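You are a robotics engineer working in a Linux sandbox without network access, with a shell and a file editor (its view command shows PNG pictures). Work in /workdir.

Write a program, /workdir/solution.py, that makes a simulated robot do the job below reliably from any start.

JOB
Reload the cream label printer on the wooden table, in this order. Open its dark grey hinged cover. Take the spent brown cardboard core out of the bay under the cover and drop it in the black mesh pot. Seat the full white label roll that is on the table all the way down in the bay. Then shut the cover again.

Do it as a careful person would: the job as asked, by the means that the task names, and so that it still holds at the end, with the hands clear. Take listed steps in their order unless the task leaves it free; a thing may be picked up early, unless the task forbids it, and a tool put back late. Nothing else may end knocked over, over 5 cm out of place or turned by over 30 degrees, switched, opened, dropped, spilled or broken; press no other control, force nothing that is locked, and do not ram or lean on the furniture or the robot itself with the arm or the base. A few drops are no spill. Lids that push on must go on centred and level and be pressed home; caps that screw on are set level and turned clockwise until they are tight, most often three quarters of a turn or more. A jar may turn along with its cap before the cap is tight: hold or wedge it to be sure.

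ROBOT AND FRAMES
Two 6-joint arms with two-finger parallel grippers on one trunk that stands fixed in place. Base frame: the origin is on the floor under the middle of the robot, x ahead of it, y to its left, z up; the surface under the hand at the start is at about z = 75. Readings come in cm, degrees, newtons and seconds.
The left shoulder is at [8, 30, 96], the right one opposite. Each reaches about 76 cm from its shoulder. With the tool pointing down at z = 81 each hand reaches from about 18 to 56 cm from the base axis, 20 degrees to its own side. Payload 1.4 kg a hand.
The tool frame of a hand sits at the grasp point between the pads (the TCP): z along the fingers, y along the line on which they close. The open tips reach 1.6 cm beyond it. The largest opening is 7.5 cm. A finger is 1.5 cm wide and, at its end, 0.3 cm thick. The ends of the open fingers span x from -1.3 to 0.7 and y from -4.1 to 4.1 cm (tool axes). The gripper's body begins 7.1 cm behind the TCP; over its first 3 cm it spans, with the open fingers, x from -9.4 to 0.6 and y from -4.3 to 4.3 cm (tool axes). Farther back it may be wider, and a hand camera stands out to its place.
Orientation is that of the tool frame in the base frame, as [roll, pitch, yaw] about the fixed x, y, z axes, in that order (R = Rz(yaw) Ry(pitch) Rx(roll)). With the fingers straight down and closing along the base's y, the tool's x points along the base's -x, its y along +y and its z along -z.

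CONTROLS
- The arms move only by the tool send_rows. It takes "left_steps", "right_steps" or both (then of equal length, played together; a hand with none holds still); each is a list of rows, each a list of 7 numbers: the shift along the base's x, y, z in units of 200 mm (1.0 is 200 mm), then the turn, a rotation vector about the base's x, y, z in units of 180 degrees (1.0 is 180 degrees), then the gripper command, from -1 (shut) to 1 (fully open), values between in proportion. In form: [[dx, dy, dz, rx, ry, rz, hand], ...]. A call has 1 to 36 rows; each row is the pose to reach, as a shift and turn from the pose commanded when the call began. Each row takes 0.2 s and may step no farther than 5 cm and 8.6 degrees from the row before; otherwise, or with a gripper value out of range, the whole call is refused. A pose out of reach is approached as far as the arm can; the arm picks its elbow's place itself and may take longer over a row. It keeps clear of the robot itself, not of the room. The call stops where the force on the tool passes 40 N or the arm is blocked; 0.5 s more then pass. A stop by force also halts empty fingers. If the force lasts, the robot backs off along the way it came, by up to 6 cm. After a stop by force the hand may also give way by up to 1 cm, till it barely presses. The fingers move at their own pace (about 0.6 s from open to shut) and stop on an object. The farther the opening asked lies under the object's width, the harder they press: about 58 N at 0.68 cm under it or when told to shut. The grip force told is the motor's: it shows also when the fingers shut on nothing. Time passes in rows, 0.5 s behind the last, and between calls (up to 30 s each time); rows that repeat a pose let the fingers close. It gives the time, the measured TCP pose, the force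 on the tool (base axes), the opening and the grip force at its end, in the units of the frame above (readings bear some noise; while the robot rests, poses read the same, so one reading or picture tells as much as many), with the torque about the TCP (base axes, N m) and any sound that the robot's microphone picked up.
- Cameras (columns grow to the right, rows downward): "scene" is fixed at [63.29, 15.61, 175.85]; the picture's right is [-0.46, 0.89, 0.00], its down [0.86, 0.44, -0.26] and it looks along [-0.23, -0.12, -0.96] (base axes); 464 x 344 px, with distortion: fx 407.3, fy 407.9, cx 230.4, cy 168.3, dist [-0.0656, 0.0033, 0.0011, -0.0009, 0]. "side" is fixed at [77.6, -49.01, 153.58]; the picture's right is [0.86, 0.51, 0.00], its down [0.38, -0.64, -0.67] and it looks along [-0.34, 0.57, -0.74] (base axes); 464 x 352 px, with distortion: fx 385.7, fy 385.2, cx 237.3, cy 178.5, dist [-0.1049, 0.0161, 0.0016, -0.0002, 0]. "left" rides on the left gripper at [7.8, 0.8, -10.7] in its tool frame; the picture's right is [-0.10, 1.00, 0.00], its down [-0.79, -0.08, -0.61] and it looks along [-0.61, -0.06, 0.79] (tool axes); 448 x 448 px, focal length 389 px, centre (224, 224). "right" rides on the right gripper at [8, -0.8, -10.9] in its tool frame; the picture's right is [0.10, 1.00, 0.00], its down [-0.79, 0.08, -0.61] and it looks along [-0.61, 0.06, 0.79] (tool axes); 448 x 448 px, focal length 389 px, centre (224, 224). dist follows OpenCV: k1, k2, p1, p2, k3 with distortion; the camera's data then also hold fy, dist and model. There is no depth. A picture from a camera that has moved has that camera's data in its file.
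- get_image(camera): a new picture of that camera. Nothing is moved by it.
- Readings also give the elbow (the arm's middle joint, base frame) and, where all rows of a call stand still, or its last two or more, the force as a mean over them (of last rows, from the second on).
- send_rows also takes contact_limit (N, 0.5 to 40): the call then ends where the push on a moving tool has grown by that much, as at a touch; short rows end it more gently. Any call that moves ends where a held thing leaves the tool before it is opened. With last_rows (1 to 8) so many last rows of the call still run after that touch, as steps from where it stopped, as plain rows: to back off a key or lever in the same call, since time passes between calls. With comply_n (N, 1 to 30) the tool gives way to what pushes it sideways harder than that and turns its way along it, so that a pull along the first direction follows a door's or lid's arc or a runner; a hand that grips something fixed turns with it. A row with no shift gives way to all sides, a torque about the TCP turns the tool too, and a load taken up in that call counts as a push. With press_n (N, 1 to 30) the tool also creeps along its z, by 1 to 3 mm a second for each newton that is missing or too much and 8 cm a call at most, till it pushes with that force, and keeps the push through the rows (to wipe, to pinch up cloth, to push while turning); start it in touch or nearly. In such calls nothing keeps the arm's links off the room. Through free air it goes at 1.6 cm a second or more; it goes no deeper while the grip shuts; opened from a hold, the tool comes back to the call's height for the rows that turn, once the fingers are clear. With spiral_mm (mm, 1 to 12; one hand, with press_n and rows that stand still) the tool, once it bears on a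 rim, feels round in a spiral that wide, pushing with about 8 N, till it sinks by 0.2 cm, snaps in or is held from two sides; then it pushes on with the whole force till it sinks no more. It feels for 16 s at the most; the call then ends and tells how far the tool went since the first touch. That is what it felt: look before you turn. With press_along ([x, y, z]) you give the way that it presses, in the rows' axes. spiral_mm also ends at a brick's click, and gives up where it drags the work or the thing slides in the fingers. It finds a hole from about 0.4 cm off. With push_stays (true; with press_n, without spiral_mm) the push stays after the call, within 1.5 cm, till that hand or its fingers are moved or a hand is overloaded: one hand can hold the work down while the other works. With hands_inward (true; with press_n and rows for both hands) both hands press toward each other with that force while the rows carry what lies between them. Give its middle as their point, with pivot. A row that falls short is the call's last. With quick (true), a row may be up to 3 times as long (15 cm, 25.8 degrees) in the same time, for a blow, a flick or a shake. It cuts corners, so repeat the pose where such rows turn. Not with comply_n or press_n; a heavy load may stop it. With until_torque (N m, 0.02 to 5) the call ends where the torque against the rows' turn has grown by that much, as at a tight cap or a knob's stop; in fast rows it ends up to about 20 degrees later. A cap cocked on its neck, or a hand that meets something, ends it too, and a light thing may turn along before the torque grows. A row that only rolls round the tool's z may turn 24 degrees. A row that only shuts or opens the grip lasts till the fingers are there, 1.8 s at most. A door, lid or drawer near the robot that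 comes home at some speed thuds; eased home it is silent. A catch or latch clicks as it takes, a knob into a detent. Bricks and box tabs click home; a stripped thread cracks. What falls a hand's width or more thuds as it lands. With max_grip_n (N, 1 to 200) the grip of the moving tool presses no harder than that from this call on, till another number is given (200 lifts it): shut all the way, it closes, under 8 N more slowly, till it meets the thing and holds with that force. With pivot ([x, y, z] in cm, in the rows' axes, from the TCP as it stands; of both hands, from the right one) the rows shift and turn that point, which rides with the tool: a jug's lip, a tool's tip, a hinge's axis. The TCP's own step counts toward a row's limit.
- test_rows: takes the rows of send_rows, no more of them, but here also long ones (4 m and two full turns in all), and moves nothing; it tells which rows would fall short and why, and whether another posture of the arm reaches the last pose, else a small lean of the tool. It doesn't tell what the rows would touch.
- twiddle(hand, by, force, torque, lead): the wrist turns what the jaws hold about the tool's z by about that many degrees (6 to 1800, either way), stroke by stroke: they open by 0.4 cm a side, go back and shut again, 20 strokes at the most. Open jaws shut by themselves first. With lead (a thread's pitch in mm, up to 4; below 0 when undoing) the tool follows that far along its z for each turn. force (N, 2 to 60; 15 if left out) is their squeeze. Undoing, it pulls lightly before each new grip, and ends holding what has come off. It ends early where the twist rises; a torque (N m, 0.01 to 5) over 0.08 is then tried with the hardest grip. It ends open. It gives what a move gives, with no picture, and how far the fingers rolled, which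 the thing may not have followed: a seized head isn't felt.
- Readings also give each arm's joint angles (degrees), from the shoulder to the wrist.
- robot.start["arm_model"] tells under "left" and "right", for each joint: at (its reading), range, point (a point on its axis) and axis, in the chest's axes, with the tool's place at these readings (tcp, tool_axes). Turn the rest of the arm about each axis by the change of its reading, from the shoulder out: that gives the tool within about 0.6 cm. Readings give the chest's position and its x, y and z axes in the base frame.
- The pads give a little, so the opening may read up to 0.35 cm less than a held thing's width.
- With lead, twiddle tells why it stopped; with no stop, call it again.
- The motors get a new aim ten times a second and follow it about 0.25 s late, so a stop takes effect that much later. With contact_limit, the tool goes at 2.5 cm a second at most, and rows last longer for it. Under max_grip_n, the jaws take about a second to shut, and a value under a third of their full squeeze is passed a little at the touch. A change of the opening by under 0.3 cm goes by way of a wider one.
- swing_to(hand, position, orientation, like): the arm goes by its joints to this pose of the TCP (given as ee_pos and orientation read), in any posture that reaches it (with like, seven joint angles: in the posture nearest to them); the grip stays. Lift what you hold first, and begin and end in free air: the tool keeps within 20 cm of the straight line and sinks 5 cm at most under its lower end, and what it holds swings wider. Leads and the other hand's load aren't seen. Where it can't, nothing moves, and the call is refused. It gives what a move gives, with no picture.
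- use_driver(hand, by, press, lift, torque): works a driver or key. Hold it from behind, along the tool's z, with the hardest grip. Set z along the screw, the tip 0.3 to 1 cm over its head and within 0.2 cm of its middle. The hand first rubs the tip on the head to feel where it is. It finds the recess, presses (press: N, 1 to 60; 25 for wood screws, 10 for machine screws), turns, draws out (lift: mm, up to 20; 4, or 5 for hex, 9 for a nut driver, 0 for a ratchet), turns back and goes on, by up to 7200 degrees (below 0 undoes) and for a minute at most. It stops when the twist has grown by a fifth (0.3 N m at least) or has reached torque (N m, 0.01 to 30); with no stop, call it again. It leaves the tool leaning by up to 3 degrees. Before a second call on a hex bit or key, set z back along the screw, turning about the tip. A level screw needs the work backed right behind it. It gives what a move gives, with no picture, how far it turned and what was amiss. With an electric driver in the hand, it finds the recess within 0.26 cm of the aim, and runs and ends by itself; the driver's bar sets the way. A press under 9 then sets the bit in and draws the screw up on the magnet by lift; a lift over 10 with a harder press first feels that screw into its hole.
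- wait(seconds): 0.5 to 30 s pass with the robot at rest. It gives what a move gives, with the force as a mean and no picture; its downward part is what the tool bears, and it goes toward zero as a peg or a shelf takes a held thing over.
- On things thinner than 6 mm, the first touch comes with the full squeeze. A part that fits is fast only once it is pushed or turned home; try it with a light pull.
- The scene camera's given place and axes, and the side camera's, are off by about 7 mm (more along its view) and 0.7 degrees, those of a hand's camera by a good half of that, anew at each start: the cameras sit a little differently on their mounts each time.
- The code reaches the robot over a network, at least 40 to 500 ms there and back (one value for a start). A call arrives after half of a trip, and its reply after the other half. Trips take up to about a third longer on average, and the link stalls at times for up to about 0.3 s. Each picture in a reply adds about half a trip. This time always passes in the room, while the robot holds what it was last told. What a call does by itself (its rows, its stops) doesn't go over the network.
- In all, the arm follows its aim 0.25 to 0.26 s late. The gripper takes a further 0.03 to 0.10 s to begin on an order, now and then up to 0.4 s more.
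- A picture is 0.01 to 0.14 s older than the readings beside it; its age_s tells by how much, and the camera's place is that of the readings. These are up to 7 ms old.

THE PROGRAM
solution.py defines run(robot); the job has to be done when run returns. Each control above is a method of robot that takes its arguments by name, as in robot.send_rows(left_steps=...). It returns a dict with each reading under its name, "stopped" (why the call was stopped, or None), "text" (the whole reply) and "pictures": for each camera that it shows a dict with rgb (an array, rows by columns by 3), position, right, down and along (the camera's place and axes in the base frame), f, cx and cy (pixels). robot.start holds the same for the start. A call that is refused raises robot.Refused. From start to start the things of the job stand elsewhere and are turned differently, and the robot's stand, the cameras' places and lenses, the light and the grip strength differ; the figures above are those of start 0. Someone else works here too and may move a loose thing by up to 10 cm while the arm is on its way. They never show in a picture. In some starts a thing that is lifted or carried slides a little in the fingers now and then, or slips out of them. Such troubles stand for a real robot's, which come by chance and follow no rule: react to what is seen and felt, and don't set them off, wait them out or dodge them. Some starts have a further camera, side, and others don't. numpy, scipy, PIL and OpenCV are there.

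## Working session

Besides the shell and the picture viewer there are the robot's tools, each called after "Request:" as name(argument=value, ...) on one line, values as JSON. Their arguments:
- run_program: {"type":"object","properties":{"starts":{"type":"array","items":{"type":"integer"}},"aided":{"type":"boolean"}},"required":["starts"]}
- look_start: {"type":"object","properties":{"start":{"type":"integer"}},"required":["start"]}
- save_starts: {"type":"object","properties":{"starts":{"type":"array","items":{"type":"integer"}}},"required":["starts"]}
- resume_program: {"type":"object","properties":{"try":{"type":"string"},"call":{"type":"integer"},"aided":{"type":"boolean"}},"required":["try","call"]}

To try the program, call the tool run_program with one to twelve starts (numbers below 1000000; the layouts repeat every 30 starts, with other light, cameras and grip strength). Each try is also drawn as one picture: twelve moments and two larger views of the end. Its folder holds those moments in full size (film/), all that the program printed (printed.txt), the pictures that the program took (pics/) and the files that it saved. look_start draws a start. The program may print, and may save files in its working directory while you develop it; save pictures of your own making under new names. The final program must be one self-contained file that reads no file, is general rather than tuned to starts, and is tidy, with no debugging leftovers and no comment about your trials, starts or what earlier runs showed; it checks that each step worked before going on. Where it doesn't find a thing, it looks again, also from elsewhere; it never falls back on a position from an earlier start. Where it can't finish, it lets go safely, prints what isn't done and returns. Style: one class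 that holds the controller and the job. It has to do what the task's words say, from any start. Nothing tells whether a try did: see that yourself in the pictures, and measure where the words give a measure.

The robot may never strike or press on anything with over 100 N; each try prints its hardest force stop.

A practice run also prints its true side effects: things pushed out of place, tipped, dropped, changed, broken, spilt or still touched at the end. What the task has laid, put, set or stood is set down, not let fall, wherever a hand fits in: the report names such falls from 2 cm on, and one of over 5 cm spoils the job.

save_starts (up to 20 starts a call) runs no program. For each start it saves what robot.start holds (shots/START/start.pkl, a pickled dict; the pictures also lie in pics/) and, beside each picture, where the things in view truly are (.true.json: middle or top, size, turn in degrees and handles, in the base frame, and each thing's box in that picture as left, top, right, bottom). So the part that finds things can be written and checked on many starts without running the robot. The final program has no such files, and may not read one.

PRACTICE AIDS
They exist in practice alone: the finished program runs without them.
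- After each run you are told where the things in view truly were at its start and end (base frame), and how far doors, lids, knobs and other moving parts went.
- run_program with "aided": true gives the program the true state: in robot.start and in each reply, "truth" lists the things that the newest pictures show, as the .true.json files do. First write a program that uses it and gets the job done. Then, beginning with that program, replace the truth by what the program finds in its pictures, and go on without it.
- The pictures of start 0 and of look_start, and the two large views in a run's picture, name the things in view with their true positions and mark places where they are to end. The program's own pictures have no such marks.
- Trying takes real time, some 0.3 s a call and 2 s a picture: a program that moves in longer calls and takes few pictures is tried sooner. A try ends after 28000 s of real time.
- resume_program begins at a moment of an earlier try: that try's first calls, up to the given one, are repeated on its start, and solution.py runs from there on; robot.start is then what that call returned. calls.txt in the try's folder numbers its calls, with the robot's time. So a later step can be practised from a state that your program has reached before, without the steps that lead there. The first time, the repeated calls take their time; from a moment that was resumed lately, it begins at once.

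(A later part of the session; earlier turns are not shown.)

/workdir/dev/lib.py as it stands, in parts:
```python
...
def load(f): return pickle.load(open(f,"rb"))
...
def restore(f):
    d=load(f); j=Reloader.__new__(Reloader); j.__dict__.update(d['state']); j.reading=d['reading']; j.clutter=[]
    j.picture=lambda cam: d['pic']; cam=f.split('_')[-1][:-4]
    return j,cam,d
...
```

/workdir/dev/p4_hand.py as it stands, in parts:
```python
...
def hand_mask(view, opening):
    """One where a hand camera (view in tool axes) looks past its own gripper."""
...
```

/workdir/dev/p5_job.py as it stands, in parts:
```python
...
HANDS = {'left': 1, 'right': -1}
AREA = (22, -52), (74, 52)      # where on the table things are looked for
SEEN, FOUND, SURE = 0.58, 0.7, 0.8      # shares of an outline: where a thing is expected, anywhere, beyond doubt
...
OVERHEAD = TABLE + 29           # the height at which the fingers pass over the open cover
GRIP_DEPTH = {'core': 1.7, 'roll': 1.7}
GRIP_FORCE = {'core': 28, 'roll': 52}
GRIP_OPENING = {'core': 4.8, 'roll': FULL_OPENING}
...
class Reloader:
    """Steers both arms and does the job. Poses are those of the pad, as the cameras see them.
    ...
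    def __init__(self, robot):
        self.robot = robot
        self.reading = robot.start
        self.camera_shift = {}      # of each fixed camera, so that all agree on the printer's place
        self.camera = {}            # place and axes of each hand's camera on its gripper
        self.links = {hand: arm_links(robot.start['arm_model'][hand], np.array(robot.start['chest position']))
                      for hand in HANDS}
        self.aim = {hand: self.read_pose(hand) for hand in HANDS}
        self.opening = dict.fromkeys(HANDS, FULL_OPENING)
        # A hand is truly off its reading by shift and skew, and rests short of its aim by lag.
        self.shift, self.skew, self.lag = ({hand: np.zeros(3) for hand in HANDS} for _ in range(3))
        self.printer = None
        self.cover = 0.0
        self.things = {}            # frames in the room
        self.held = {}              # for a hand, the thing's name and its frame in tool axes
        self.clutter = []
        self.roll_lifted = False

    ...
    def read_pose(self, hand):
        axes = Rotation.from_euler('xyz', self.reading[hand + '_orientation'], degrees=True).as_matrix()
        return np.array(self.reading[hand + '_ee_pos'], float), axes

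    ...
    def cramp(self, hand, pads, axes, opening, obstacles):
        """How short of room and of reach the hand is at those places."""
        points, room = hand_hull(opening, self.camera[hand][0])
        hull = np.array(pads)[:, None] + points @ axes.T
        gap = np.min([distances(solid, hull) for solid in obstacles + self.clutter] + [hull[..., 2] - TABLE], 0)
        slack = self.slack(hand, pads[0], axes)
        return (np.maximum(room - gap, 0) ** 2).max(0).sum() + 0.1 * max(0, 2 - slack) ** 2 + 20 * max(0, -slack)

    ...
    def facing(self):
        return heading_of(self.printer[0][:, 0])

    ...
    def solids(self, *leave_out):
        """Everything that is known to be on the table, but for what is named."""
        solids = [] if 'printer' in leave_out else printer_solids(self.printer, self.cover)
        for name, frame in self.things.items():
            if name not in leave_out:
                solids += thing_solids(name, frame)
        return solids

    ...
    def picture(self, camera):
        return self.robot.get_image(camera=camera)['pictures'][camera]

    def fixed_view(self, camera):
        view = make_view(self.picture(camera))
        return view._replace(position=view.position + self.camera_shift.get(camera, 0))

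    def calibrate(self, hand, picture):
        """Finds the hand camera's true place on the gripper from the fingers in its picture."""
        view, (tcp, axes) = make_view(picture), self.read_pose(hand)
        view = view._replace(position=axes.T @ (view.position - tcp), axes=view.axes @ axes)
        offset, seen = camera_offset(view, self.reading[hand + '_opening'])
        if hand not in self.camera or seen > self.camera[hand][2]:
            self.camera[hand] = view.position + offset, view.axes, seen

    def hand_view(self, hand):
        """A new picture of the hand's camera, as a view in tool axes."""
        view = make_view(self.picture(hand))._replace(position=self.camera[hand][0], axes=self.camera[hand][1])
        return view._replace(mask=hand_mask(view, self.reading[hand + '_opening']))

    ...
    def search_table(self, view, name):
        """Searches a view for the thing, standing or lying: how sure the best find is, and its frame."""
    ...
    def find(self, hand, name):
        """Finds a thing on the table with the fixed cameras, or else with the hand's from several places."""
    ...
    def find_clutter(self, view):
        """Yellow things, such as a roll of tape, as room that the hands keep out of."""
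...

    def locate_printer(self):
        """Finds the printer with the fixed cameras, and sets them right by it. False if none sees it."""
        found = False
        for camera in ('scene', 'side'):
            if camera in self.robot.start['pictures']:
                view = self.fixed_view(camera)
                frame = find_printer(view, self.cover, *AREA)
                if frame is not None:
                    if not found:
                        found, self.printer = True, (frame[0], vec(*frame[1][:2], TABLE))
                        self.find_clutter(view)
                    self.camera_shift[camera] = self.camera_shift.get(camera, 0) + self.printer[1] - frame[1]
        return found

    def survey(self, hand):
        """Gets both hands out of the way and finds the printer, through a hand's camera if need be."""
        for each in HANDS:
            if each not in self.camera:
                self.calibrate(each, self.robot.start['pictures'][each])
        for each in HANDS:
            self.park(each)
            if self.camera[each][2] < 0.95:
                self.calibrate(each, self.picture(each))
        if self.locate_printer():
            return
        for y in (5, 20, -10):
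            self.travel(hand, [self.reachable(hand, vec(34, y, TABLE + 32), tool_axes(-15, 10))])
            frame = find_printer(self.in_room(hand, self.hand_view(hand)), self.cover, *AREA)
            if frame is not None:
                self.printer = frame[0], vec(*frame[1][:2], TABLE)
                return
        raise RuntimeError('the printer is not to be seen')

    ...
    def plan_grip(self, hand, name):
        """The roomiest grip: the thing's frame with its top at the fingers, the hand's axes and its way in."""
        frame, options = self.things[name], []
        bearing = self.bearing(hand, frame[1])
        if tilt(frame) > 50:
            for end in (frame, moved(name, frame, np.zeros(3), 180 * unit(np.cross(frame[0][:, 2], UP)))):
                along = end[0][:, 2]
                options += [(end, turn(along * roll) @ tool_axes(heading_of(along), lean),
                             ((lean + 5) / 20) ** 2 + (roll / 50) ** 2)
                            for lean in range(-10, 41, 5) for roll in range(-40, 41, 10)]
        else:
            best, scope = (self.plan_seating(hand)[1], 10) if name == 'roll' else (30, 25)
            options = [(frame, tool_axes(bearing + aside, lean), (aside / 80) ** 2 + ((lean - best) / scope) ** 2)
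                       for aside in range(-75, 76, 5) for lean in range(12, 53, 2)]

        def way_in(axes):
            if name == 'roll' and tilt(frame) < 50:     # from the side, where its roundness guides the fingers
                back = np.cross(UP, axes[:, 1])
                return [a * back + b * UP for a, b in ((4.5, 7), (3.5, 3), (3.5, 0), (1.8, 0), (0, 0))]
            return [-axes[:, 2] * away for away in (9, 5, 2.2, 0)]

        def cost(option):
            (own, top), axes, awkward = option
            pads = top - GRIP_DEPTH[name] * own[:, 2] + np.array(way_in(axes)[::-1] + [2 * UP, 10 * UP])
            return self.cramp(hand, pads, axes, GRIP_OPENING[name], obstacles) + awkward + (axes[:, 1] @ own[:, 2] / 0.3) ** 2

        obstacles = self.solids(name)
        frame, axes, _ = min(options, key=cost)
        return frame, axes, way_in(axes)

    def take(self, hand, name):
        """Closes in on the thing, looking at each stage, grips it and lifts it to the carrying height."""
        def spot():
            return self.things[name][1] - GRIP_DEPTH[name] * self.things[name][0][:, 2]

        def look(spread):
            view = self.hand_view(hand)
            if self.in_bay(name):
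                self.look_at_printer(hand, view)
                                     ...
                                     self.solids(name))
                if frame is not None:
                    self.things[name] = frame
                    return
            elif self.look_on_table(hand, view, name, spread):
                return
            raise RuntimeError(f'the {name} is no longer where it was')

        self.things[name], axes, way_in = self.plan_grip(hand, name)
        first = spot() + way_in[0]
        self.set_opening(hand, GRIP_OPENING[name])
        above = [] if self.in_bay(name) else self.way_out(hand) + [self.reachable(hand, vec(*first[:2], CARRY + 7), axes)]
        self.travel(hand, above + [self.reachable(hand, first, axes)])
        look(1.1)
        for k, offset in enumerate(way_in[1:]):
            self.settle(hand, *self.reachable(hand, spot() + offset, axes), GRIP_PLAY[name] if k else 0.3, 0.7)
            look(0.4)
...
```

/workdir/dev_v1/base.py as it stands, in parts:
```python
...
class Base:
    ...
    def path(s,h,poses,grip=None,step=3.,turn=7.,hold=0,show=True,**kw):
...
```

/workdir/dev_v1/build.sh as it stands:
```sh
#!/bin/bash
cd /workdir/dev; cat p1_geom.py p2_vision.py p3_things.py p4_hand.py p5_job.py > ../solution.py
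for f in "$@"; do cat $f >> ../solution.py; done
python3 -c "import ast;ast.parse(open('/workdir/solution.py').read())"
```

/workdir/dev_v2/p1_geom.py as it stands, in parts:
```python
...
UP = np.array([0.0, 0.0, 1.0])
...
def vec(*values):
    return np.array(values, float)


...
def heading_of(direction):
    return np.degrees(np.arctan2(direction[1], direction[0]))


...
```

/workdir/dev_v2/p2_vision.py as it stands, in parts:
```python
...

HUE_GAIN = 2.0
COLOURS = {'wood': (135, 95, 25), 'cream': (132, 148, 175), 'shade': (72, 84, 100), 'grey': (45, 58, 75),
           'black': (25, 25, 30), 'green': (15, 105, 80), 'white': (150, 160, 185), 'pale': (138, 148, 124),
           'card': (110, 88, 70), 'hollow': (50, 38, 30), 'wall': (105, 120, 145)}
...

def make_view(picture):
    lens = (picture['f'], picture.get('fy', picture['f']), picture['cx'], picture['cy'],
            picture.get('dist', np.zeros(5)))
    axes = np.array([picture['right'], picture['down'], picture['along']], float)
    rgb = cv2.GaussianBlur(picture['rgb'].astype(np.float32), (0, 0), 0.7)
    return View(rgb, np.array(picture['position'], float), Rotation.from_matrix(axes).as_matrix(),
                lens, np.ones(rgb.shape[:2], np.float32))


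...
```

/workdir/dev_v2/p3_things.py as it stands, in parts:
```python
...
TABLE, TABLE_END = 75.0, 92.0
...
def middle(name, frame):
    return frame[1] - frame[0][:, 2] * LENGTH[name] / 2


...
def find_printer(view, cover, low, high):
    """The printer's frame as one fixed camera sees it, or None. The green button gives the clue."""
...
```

View /workdir/dev/m.png

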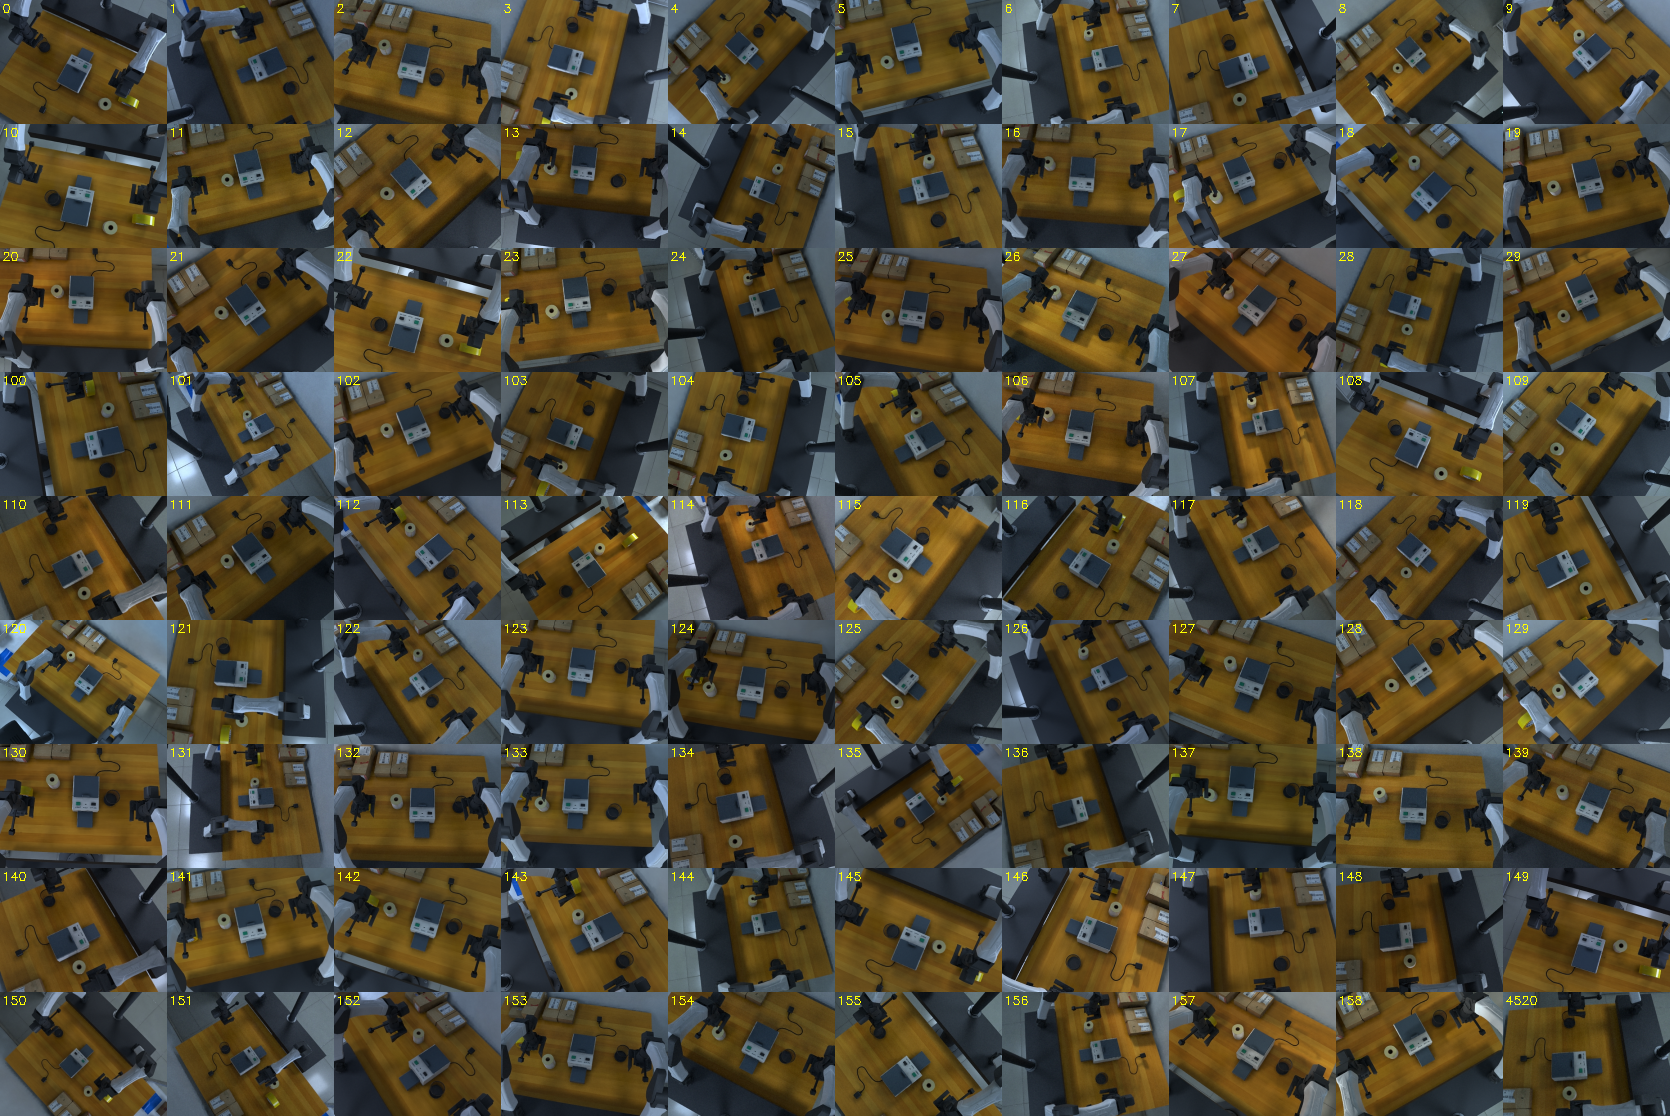

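```bash
cd /workdir/dev; cat > t20.py <<'EOF'
exec(open('lib.py').read())
R={}
for s in sorted(map(int,os.listdir('/workdir/shots'))):
    st=load(f'/workdir/shots/{s}/start.pkl')
    for cam in ('scene','side','left','right'):
        v=make_view(st['pictures'][cam]); c=v.rgb[::3,::3].reshape(-1,3)+1; c=c[c.sum(1)>70]
        q=c[:,2]/c[:,0]
        wood=np.median(np.log(c[q<np.percentile(q,25)]),0); lo=np.percentile(q,12)
        g=c[q>3.2*lo]; l=np.log(g); grey=np.median(l-l[:,:1],0)
        T={t['name']:t for t in json.load(open(f'/workdir/shots/{s}/pics/000_{cam}.true.json'))['things']}
        pr=np.full(3,np.nan)
        if 'label printer' in T and cam in('scene','side'):
            l_,t,r,b=T['label printer']['box']; p=v.rgb[max(t,0):b,max(l_,0):r].reshape(-1,3)+1; p=p[p[:,2]>p[:,0]*3*lo]; p=p[p.sum(1)>np.percentile(p.sum(1),75)]; pr=np.median(np.log(p/p[:,:1]),0)
        R.setdefault(cam,[]).append((s,*(wood-wood[0])[1:],*grey[1:],*pr[1:],len(g)/len(c)))
for cam,a in R.items():
    a=np.array(a); print(cam,'mean',np.nanmean(a[:,1:],0),'sd',np.nanstd(a[:,1:],0),'min share',a[:,-1].min())
    print('  wood-grey sd',np.std(a[:,1:3]-a[:,3:5],0),' pr-wood',np.nanstd(a[:,5:7]-a[:,1:3],0),' pr-grey',np.nanstd(a[:,5:7]-a[:,3:5],0))
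    print(a[np.isin(a[:,0],(4520,27,126))])
EOF
python3 t20.py 2>&1 | grep -v Warn
```

```text
  a=np.array(a); print(cam,'mean',np.nanmean(a[:,1:],0),'sd',np.nanstd(a[:,1:],0),'min share',a[:,-1].min())
  var = nanvar(a, axis=axis, dtype=dtype, out=out, ddof=ddof,
scene mean [-0.32 -1.54  0.15  0.29  0.12  0.21  0.48] sd [0.04 0.11 0.04 0.07 0.04 0.07 0.07] min share 0.33962264150943394
  wood-grey sd [0.02 0.08]  pr-wood [0.01 0.07]  pr-grey [0.02 0.03]
[[  27.     -0.47   -1.8    -0.01    0.05   -0.02   -0.02    0.44]
 [ 126.     -0.3    -1.44    0.18    0.38    0.15    0.3     0.53]
 [4520.     -0.29   -1.59    0.19    0.32    0.15    0.23    0.5 ]]
side mean [-0.31 -1.48  0.15  0.26  0.11  0.2   0.61] sd [0.04 0.14 0.04 0.08 0.04 0.08 0.06] min share 0.4826755931407094
  wood-grey sd [0.02 0.1 ]  pr-wood [0.03 0.11]  pr-grey [0.03 0.06]
[[  27.     -0.31   -1.47    0.16    0.29    0.09    0.19    0.54]
 [ 126.     -0.15   -1.26    0.31    0.51    0.29    0.51    0.57]
 [4520.     -0.31   -1.63    0.13    0.14    0.11    0.17    0.59]]
left mean [-0.31 -1.61  0.09  0.18   nan   nan  0.36] sd [0.04 0.13 0.04 0.09  nan  nan 0.05] min share 0.24092458884877657
  wood-grey sd [0.03 0.1 ]  pr-wood [nan nan]  pr-grey [nan nan]
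[[  27.     -0.2    -1.34    0.16    0.24     nan     nan    0.39]
 [ 126.     -0.32   -1.6     0.08    0.22     nan     nan    0.37]
 [4520.     -0.36   -1.81    0.05    0.11     nan     nan    0.24]]
right mean [-0.3  -1.52  0.13  0.25   nan   nan  0.33] sd [0.05 0.11 0.06 0.1   nan  nan 0.05] min share 0.2249699639567481
  wood-grey sd [0.03 0.08]  pr-wood [nan nan]  pr-grey [nan nan]
[[  27.     -0.34   -1.56    0.1     0.2      nan     nan    0.31]
 [ 126.     -0.28   -1.4     0.16    0.34     nan     nan    0.38]
 [4520.      0.03   -0.99    0.54    0.82     nan     nan    0.35]]
```

```bash
cd /workdir/dev; python3 - <<'EOF'
import re
s=open('p2_vision.py').read()
s=s.replace('''def make_view(picture):
''','''def white_balance(picture):
    """Gains that give a picture's greys, which is all that is far bluer than the wood, their usual tint."""
    colours = cv2.blur(picture['rgb'], (3, 3)).reshape(-1, 3) + 1.0
    colours = colours[colours.sum(1) > 70]
    blueness = colours[:, 2] / colours[:, 0]
    greys = colours[blueness >= min(3.2 * np.percentile(blueness, 12), np.percentile(blueness, 90))]
    gains = GREY_TINT / np.median(greys / greys[:, :1], 0)
    return gains / gains.mean()


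def make_view(picture, gains):
''')
s=s.replace("rgb = cv2.GaussianBlur(picture['rgb'].astype(np.float32), (0, 0), 0.7)","rgb = cv2.GaussianBlur((picture['rgb'] * gains).astype(np.float32), (0, 0), 0.7)")
s=s.replace("HUE_GAIN = 2.0\n","HUE_GAIN = 2.0\nGREY_TINT = vec(1, 1.14, 1.28)\n")
open('p2_vision.py','w').write(s)
s=open('p5_job.py').read()
s=s.replace('''        self.camera_shift = {} ''','''        self.gains = {camera: white_balance(picture) for camera, picture in robot.start['pictures'].items()}
        self.camera_shift = {} ''')
s=s.replace("view = make_view(self.picture(camera))\n","view = make_view(self.picture(camera), self.gains[camera])\n")
s=s.replace("view, (tcp, axes) = make_view(picture), self.read_pose(hand)","view, (tcp, axes) = make_view(picture, self.gains[hand]), self.read_pose(hand)")
s=s.replace('''        view = make_view(self.picture(hand))._replace(position=self.camera[hand][0], axes=self.camera[hand][1])
        return view._replace(mask=hand_mask(view, self.reading[hand + '_opening']))''','''        view = make_view(self.picture(hand), self.gains[hand])
        view = view._replace(position=self.camera[hand][0], axes=self.camera[hand][1])
        return view._replace(mask=hand_mask(view, self.reading[hand + '_opening']))''')
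s=s.replace("if camera in self.robot.start['pictures']:","if camera in self.gains:")
open('p5_job.py','w').write(s)
s=open('lib.py').read()
s=s.replace("    j.picture=lambda","    if 'gains' not in d['state']:\n        first={}\n        for c in ('scene','side','left','right'):\n            g=sorted(glob.glob(os.path.dirname(f)+f'/pics/000_{c}.png'))\n            if g: first[c]=white_balance({'rgb':cv2.imread(g[0])[...,::-1].copy()})\n        j.gains=first\n    j.picture=lambda")
open('lib.py','w').write(s)
EOF
ls /workdir/runs/014_start9010/pics | head -5; cat t12.py | head -40
```

```text
000_left.json
000_left.png
000_right.json
000_right.png
000_scene.json
exec(open('lib.py').read())
from multiprocessing import Pool
def one(a):
    f,name=a
    j,cam,d=restore(f); v=j.fixed_view(cam); t0=time.time(); j.find_clutter(v)
    tr={'roll':'label roll','core':'spent label core','pot':'pen pot'}[name]
    T=[t['centre'] for t in d['truth'] if t['name']==tr]
    c=j.search_table(v,name)
    return f,name,T,c,time.time()-t0
if __name__=='__main__':
    jobs=[]
    for run in ['012_start9','012_start17','012_start12']:
        fs=sorted(glob.glob(f'../runs/{run}/s*_scene.pkl')); gs=sorted(glob.glob(f'../runs/{run}/s*_side.pkl'))
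        jobs+=[(fs[1],'pot'),(fs[2],'roll'),(fs[3],'roll'),(fs[3],'core')]+([(gs[1],'roll'),(gs[1],'core'),(gs[1],'pot')] if len(gs)>1 else [])
    for f,name,T,c,t in Pool(2).map(one,jobs):
        print(f[8:],name,T,round(t,1),round(c[0],2),c[1] and middle(name,c[1]))
    for run in sorted(glob.glob('../runs/012_*')):
      for f in [calls(run,'look_in_pot')[0][0]]:
        j,cam,d=restore(f); view=j.hand_view(cam); j.look_on_table(cam,view,'pot',.8)
        top, reach = j.things['pot'][1], RADIUS['pot'] - 0.6
        colours, places = colour_map(j.in_room(cam, view), top[2], top - reach, top + reach, 0.1)
        card = looks_like('core', colours) & (np.linalg.norm(places - top, axis=-1) < reach)
        m=cv2.morphologyEx(card.astype(np.uint8), cv2.MORPH_OPEN, np.ones((7, 7)))
        print(f,card.mean(),m.mean(),np.median(colours[m>0],0))
```

```bash
cd /workdir/dev; sed -i "s/BLUE_TO_RED = .*/BLUE_TO_RED = {'roll': (0.62, 1.8), 'core': (0.42, 0.95), 'pot': (0.0, 2.5)}      # wood has about 0.2/" p3_things.py
cat > t21.py <<'EOF'
exec(open('lib.py').read())
from multiprocessing import Pool
class Fake:
    def __init__(s,st): s.start=st
    def get_image(s,camera): return {'pictures':{camera:s.start['pictures'][camera]}}
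def one(s):
    cv2.setNumThreads(1)
    st=load(f'/workdir/shots/{s}/start.pkl'); j=Reloader(Fake(st)); t0=time.time()
    for h in HANDS: j.calibrate(h,st['pictures'][h])
    ok=j.locate_printer(); out=f'{s} cal {j.camera["left"][2]:.2f} {j.camera["right"][2]:.2f} cams {[c[1] for c in j.camera_shift]}'
    T={}
    for cam in ('scene','side'): T.update({t['name']:t for t in json.load(open(f'/workdir/shots/{s}/pics/000_{cam}.true.json'))['things']})
    if not ok: return out+' NOPRINTER'
    out+=f' pr {j.printer[1][:2].round(1)} {j.facing():.0f} clut {[(c.centre[:2].round(),c.half[:2].round()) for c in j.clutter]}'.replace('array','')
    for name,tn in (('roll','label roll'),('pot','pen pot')):
        for cam in j.camera_shift:
            c=j.search_table(j.fixed_view(cam),name)
            e=np.linalg.norm(middle(name,c[1])[:2]-T[tn]['centre'][:2]) if c[1] is not None and tn in T else -1
            out+=f' | {name[0]}{cam[1]} {c[0]:.2f} {e:.1f}'+(' WRONG' if e>2.5 and c[0]>FOUND else '')
            if c[0]>SURE: break
    return out
if __name__=='__main__':
    S=sorted(map(int,os.listdir('/workdir/shots')))[30:]
    for o in Pool(2).imap(one,S): print(o,flush=True)
EOF
time python3 t21.py
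```

```text
100 cal 1.00 0.81 cams ['c', 'i'] pr [59.4 -2.3] -0 clut [(([57., 33.]), ([3., 6.]))] | rc 0.95 1.4 | pc 1.00 1.2
101 cal 0.95 0.79 cams ['c', 'i'] pr [52.5 -2.3] 0 clut [] | rc 0.82 0.9 | pc 0.88 0.6
102 cal 1.00 0.99 cams ['c', 'i'] pr [55.5 -1.4] -0 clut [] | rc 0.99 2.5 WRONG | pc 0.77 2.7 WRONG | pi 0.96 2.3
103 cal 0.97 1.00 cams ['c', 'i'] pr [50.2  7.2] 0 clut [(([48., 46.]), ([3., 5.]))] | rc 0.51 2.2 | ri 0.76 2.4 | pc 0.96 2.4
104 cal 0.99 0.72 cams ['c', 'i'] pr [48.  -2.5] 0 clut [] | rc 0.91 0.7 | pc 0.83 0.6
105 cal 0.97 1.00 cams ['c', 'i'] pr [47.6  7.4] -0 clut [(([45., 49.]), ([2., 3.]))] | rc 0.93 1.0 | pc 0.99 0.8
106 cal 0.99 0.94 cams ['c', 'i'] pr [47.5  4. ] -1 clut [] | rc 0.86 1.0 | pc 0.50 1.8 | pi 0.72 1.7
107 cal 1.00 0.65 cams ['c'] pr [52.4  8.9] -1 clut [] | rc 0.78 1.2 | pc 0.59 1.5
108 cal 1.00 0.88 cams ['c', 'i'] pr [58.   2.4] -1 clut [(([54., 40.]), ([3., 6.]))] | rc 0.81 0.8 | pc 0.98 0.8
109 cal 1.00 0.88 cams ['c', 'i'] pr [54.8 -2.5] 0 clut [] | rc 0.97 1.6 | pc 0.98 1.8
110 cal 0.99 1.00 cams ['c', 'i'] pr [52.4  1.9] 0 clut [] | rc 1.00 1.5 | pc 0.80 1.4 | pi 0.93 1.4
111 cal 1.00 0.75 cams ['c', 'i'] pr [47.7 -2.9] -0 clut [] | rc 0.99 1.2 | pc 0.98 1.2
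112 cal 0.97 0.88 cams ['c', 'i'] pr [59.  -1.8] 0 clut [(([57., 36.]), ([4., 6.]))] | rc 0.91 0.8 | pc 1.00 0.9
113 cal 0.97 0.93 cams ['c', 'i'] pr [57.2  2.7] 1 clut [(([53., 40.]), ([3., 4.]))] | rc 0.90 1.5 | pc 1.00 1.0
114 cal 1.00 0.75 cams ['c'] pr [49.   8.6] -1 clut [] | rc 0.84 1.2 | pc 0.62 0.8
115 cal 0.97 1.00 cams ['c', 'i'] pr [53.5  2.7] -1 clut [(([52., 44.]), ([3., 2.]))] | rc 0.96 0.6 | pc 0.95 0.4
116 cal 0.95 1.00 cams ['c', 'i'] pr [52.1  7.4] -0 clut [(([49., 44.]), ([2., 5.]))] | rc 0.92 1.5 | pc 0.99 1.3
117 cal 0.99 0.94 cams ['c', 'i'] pr [52.8  8.1] 0 clut [] | rc 0.68 0.7 | ri 0.95 0.5 | pc 0.98 0.3
118 cal 1.00 1.00 cams ['c'] pr [52.3 -3.6] 0 clut [] | rc 0.90 2.0 | pc 0.80 1.7
119 cal 0.99 1.00 cams ['c', 'i'] pr [58.7 -2.7] -0 clut [] | rc 1.00 0.9 | pc 0.81 0.9
120 cal 1.00 0.94 cams ['c', 'i'] pr [53.7  3.5] -0 clut [] | rc 0.94 0.7 | pc 0.85 0.6
121 cal 0.96 0.99 cams ['c', 'i'] pr [54.   8.7] -0 clut [(([52., 45.]), ([3., 5.]))] | rc 0.74 1.0 | ri 0.69 1.1 | pc 0.96 1.0
122 cal 0.99 1.00 cams ['c', 'i'] pr [52.7  2.8] 0 clut [] | rc 0.98 0.8 | pc 1.00 0.3
123 cal 0.99 0.88 cams ['c', 'i'] pr [53.2  2.9] 0 clut [] | rc 0.91 0.3 | pc 0.94 0.2
124 cal 0.97 0.99 cams ['c'] pr [46.8  3. ] 0 clut [(([45., 45.]), ([3., 2.]))] | rc 0.95 1.6 | pc 0.98 1.3
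125 cal 1.00 1.00 cams ['c', 'i'] pr [58.6  3.6] -1 clut [(([57., 44.]), ([3., 4.]))] | rc 0.94 0.9 | pc 0.81 0.9
126 cal 0.93 0.99 cams ['c', 'i'] pr [53.8  3. ] -1 clut [] | rc 0.88 0.8 | pc 0.99 0.5
127 cal 0.97 0.93 cams ['c', 'i'] pr [56.9  3.6] 1 clut [] | rc 0.98 1.5 | pc 0.99 1.2
128 cal 0.97 0.62 cams ['c', 'i'] pr [52.9 -1.4] -0 clut [] | rc 0.93 0.6 | pc 0.97 0.6
129 cal 0.97 0.96 cams ['c', 'i'] pr [47.9  2.8] 0 clut [(([46., 43.]), ([3., 4.]))] | rc 0.98 0.4 | pc 0.74 0.5 | pi 0.98 0.6
130 cal 1.00 0.89 cams ['c', 'i'] pr [58.2 -1.1] 0 clut [(([56., 34.]), ([3., 4.]))] | rc 0.97 1.0 | pc 0.99 0.9
131 cal 0.96 0.82 cams ['c', 'i'] pr [51.5 -0.4] 0 clut [(([50., 37.]), ([2., 6.]))] | rc 0.81 2.6 WRONG | pc 0.75 2.2 | pi 0.83 2.8 WRONG
132 cal 1.00 0.97 cams ['c', 'i'] pr [52.6 -3.2] 1 clut [] | rc 1.00 1.6 | pc 0.72 1.4 | pi 0.99 1.9
133 cal 0.99 0.99 cams ['c'] pr [48.8  7.8] 0 clut [] | rc 0.88 0.6 | pc 0.99 0.9
134 cal 0.99 0.78 cams ['c', 'i'] pr [48.1 -2.4] 1 clut [] | rc 0.93 0.7 | pc 0.93 0.4
135 cal 0.97 1.00 cams ['c', 'i'] pr [46.7  9.8] 1 clut [(([42., 48.]), ([3., 4.]))] | rc 0.74 2.3 | ri 0.90 2.4 | pc 0.84 2.3
136 cal 1.00 0.89 cams ['c', 'i'] pr [48.1  4.6] -0 clut [] | rc 0.68 1.3 | ri 0.62 1.5 | pc 0.65 2.2 | pi 0.67 1.5
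137 cal 0.95 0.66 cams ['c', 'i'] pr [53.8  8.5] -0 clut [(([53., 50.]), ([2., 2.]))] | rc 0.79 0.8 | ri 0.82 0.8 | pc 0.92 0.8
138 cal 1.00 0.86 cams ['c', 'i'] pr [56.5  3.7] 0 clut [] | rc 0.98 2.1 | pc 0.98 1.6
139 cal 0.96 0.88 cams ['c'] pr [53.6 -1.5] 0 clut [] | rc 0.97 0.4 | pc 0.68 0.9
140 cal 0.99 1.00 cams ['c', 'i'] pr [54.3  2.3] 1 clut [] | rc 0.99 1.1 | pc 0.86 1.7
141 cal 0.99 0.74 cams ['c', 'i'] pr [48.4 -0.5] 0 clut [] | rc 0.99 1.6 | pc 0.99 1.6
142 cal 0.99 0.85 cams ['c', 'i'] pr [58.9 -2. ] -0 clut [(([56., 32.]), ([3., 4.]))] | rc 0.96 0.9 | pc 0.99 0.7
143 cal 0.97 0.94 cams ['c', 'i'] pr [58.5  2.4] -0 clut [(([56., 38.]), ([3., 6.]))] | rc 0.97 0.8 | pc 0.99 0.6
144 cal 0.99 0.76 cams ['c', 'i'] pr [46.8  7.7] 0 clut [] | rc 0.82 1.8 | pc 0.73 1.0 | pi 1.00 1.3
145 cal 1.00 1.00 cams ['c', 'i'] pr [52.8  3.1] 0 clut [] | rc 0.82 0.5 | pc 0.98 0.3
146 cal 0.99 1.00 cams ['c'] pr [53.5  8.4] -0 clut [] | rc 0.93 0.3 | pc 0.96 0.5
147 cal 0.95 0.95 cams ['c', 'i'] pr [52.9  8.4] 0 clut [] | rc 0.75 0.4 | ri 0.81 0.5 | pc 0.98 0.6
148 cal 0.96 1.00 cams ['c', 'i'] pr [53.7 -1.8] -0 clut [] | rc 1.00 0.7 | pc 0.93 0.5
149 cal 1.00 1.00 cams ['c', 'i'] pr [58.4 -0.3] 1 clut [(([54., 36.]), ([3., 5.]))] | rc 0.86 1.4 | pc 0.80 1.9 | pi 0.97 1.9
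150 cal 0.99 0.94 cams ['c'] pr [54.   3.3] -0 clut [(([51., 43.]), ([3., 2.]))] | rc 0.85 0.7 | pc 0.89 1.2
151 cal 0.96 0.99 cams ['c', 'i'] pr [54.9  8. ] -1 clut [(([51., 44.]), ([3., 5.]))] | rc 0.64 12.7 | ri 0.59 17.1 | pc 0.99 1.2
152 cal 0.99 1.00 cams ['c', 'i'] pr [52.7  3. ] 0 clut [] | rc 0.96 0.8 | pc 1.00 0.3
153 cal 0.97 0.90 cams ['c', 'i'] pr [52.7  3.9] 1 clut [(([50., 45.]), ([2., 2.]))] | rc 0.97 1.0 | pc 0.82 1.0
154 cal 0.99 1.00 cams ['c', 'i'] pr [47.3  2.5] 0 clut [] | rc 0.85 1.2 | pc 0.99 0.9
155 cal 1.00 1.00 cams ['c', 'i'] pr [57.5  3.2] -1 clut [] | rc 0.84 0.6 | pc 0.79 1.0 | pi 1.00 0.6
156 cal 0.95 0.97 cams ['c', 'i'] pr [52.2  3.6] 0 clut [] | rc 0.87 1.1 | pc 0.99 1.0
157 cal 1.00 0.95 cams ['c', 'i'] pr [57.3  3.6] -0 clut [(([56., 38.]), ([3., 4.]))] | rc 1.00 1.1 | pc 0.99 1.0
158 cal 1.00 0.70 cams ['c', 'i'] pr [54.4 -1.3] 0 clut [] | rc 0.98 1.3 | pc 0.98 1.6
4520 cal 1.00 1.00 cams ['c', 'i'] pr [52.4  3.8] 0 clut [] | rc 0.96 1.2 | pc 0.82 61.1 WRONG
real	2m6.339s
user	4m3.383s
sys	0m4.507s
```

```bash
cd /workdir/dev; cat > t22.py <<'EOF'
exec(open('lib.py').read())
from multiprocessing import Pool
def one(s):
    cv2.setNumThreads(1)
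    st=load(f'/workdir/shots/{s}/start.pkl'); out=[]
    T={t['name']:t for t in json.load(open(f'/workdir/shots/{s}/pics/000_scene.true.json'))['things']}
    c=np.array(T['label printer']['centre'][:2])
    for cam in ('scene','side'):
        p=st['pictures'][cam]; f=find_printer(make_view(p,white_balance(p)),0,*AREA)
        out+= [np.nan]*4 if f is None else [*(f[1][:2]-c),f[1][2]-75,heading_of(f[0][:,0])]
    return out
if __name__=='__main__':
    S=sorted(map(int,os.listdir('/workdir/shots')))
    a=np.array(Pool(2).map(one,S)); print(np.nanmean(a,0),np.nanstd(a,0),np.isnan(a).sum(0))
    m=(a[:,:4]+a[:,4:])/2; print(np.nanstd(m,0)); 
    for b in (a[:,:2],a[:,4:6],m[:,:2]): print(np.nanpercentile(np.linalg.norm(b-np.nanmean(b,0),axis=1),[50,90,100]))
    print(np.nanmax(np.linalg.norm(a[:,:2]-a[:,4:6],axis=1)))
EOF
time python3 t22.py
```

```text
[ 7.94  0.08  0.51  0.02  8.05 -0.05  0.52  0.07] [0.82 0.79 0.72 0.42 0.53 0.59 0.38 0.34] [ 0  0  0  0 11 11 11 11]
[0.48 0.48 0.38 0.25]
[0.96 1.7  2.46]
[0.68 1.3  1.58]
[0.51 1.09 1.47]
3.757645648065964
real	0m53.384s
user	1m40.265s
sys	0m1.938s
```

```bash
cd /workdir/dev; python3 - <<'EOF'
s=open('p5_job.py').read()
old=s[s.index("    def locate_printer(self):"):s.index("    def survey(self, hand):")]
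new='''    def locate_printer(self):
        """Finds the printer with the fixed cameras, and sets them right by it. False if none sees it."""
        views = {camera: self.fixed_view(camera) for camera in ('scene', 'side') if camera in self.gains}
        finds = [(camera, find_printer(view, self.cover, *AREA)) for camera, view in views.items()]
        finds = [(camera, *frame) for camera, frame in finds if frame is not None]
        finds = [find for find in finds if np.linalg.norm(find[2] - finds[0][2]) < 6]
        if not finds:
            return False
        cameras, axes, origins = zip(*finds)
        self.printer = Rotation.from_matrix(axes).mean().as_matrix(), vec(*np.mean(origins, 0)[:2], TABLE)
        for camera, origin in zip(cameras, origins):
            self.camera_shift[camera] = self.camera_shift.get(camera, 0) + self.printer[1] - origin
        self.find_clutter(views[cameras[0]])
        return True

'''
s=s.replace(old,new)
open('p5_job.py','w').write(s)
EOF
cat t16.py
```

```text
exec(open('lib.py').read())
st=load('/workdir/shots/0/start.pkl')
class R: start=st
for x in (48.2,53.2,58.2):
  for y in (-2,3,8):
    j=Reloader(R); j.printer=(EYE,vec(x,y,75)); j.cover=101; j.camera={'left':(vec(7.8,.8,-10.7),),'right':(vec(8,-.8,-10.9),)}
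    j.things['core']=resting('core',x,y,77); fr,ax,_=j.plan_grip('right','core')
    def gap(h,pad,ax,o):
        p,r=hand_hull(o,j.camera[h][0]); D=np.min([distances(s,pad+p@ax.T) for s in printer_solids(j.printer,101)],0); k=(D-r).argmin(); return f'{D[k]:.1f}/{r[k]}:{k}'
    h,l=j.plan_seating('left')
    print(x,y,'core',round(heading_of(-ax[:,0])),round(np.degrees(np.arccos(-ax[2,2]))),gap('right',vec(x,y,85-1.7),ax,4.8),round(j.slack('right',vec(x,y,83.3),ax),1),'seat',h,l,gap('left',vec(x,y,85.5-DIP),tool_axes(h,l),7.5),round(j.slack('left',vec(x,y,90.5),tool_axes(h,l)),1))
```

```bash
cd /workdir/dev; python3 - <<'EOF'
s=open('p5_job.py').read()
s=s.replace("GRIP_DEPTH = {'core': 1.7, 'roll': 1.7}\n","GRIP_DEPTHS = {'core': (1.7, 1.3), 'roll': (1.7,)}\n")
s=s.replace('''"""The roomiest grip: the thing's frame with its top at the fingers, the hand's axes and its way in."""''','''"""The roomiest grip: the thing's frame with its top at the fingers, depth, the hand's axes and way in."""''')
old=s[s.index("        def cost(option):"):s.index("    def take(self, hand, name):")]
new='''        def cost(depth, frame, axes, awkward):
            pads = frame[1] - depth * frame[0][:, 2] + np.array(way_in(axes)[::-1] + [2 * UP, 10 * UP])
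            askew = (axes[:, 1] @ frame[0][:, 2] / 0.3) ** 2
            return self.cramp(hand, pads, axes, GRIP_OPENING[name], obstacles) + awkward + askew - 0.5 * depth

        obstacles = self.solids(name)
        depth, frame, axes, _ = min(((depth, *option) for option in options for depth in GRIP_DEPTHS[name]),
                                    key=lambda grip: cost(*grip))
        return frame, depth, axes, way_in(axes)

'''
s=s.replace(old,new)
s=s.replace("return self.things[name][1] - GRIP_DEPTH[name] * self.things[name][0][:, 2]","return self.things[name][1] - depth * self.things[name][0][:, 2]")
s=s.replace("self.things[name], axes, way_in = self.plan_grip(hand, name)","self.things[name], depth, axes, way_in = self.plan_grip(hand, name)")
open('p5_job.py','w').write(s)
s=open('t16.py').read()
s=s.replace("fr,ax,_=","fr,dp,ax,_=").replace("85-1.7","85-dp").replace("'core',round","'core',dp,round")
open('t16.py','w').write(s)
EOF
grep -n GRIP_DEPTH p*.py; python3 t16.py; ./build.sh dbg.py
```

```text
p5_job.py:9:GRIP_DEPTHS = {'core': (1.7, 1.3), 'roll': (1.7,)}
p5_job.py:471:        depth, frame, axes, _ = min(((depth, *option) for option in options for depth in GRIP_DEPTHS[name]),
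48.2 -2 core 1.7 19 28 0.9/1.0:19 6.0 seat -48.0 40 0.4/0.8:6 6.7
48.2 3 core 1.7 18 28 0.9/1.0:19 3.0 seat -48.0 40 0.4/0.8:6 9.1
48.2 8 core 1.7 32 32 0.7/1.0:19 1.9 seat -48.0 40 0.4/0.8:6 11.0
53.2 -2 core 1.7 16 28 0.9/1.0:19 1.9 seat -48.0 40 0.4/0.8:6 2.8
53.2 3 core 1.7 35 32 0.7/1.0:19 1.3 seat -48.0 40 0.4/0.8:6 5.0
53.2 8 core 1.3 44 38 0.8/1.0:19 0.9 seat -48.0 40 0.4/0.8:6 6.7
58.2 -2 core 1.3 43 36 0.7/0.8:18 1.0 seat -48.0 44 0.2/0.8:6 0.4
58.2 3 core 1.3 47 40 0.7/1.0:19 0.2 seat -46.0 40 0.4/0.8:6 0.9
58.2 8 core 1.3 46 48 0.2/1.0:19 0.8 seat -48.0 40 0.4/0.8:6 2.3
```

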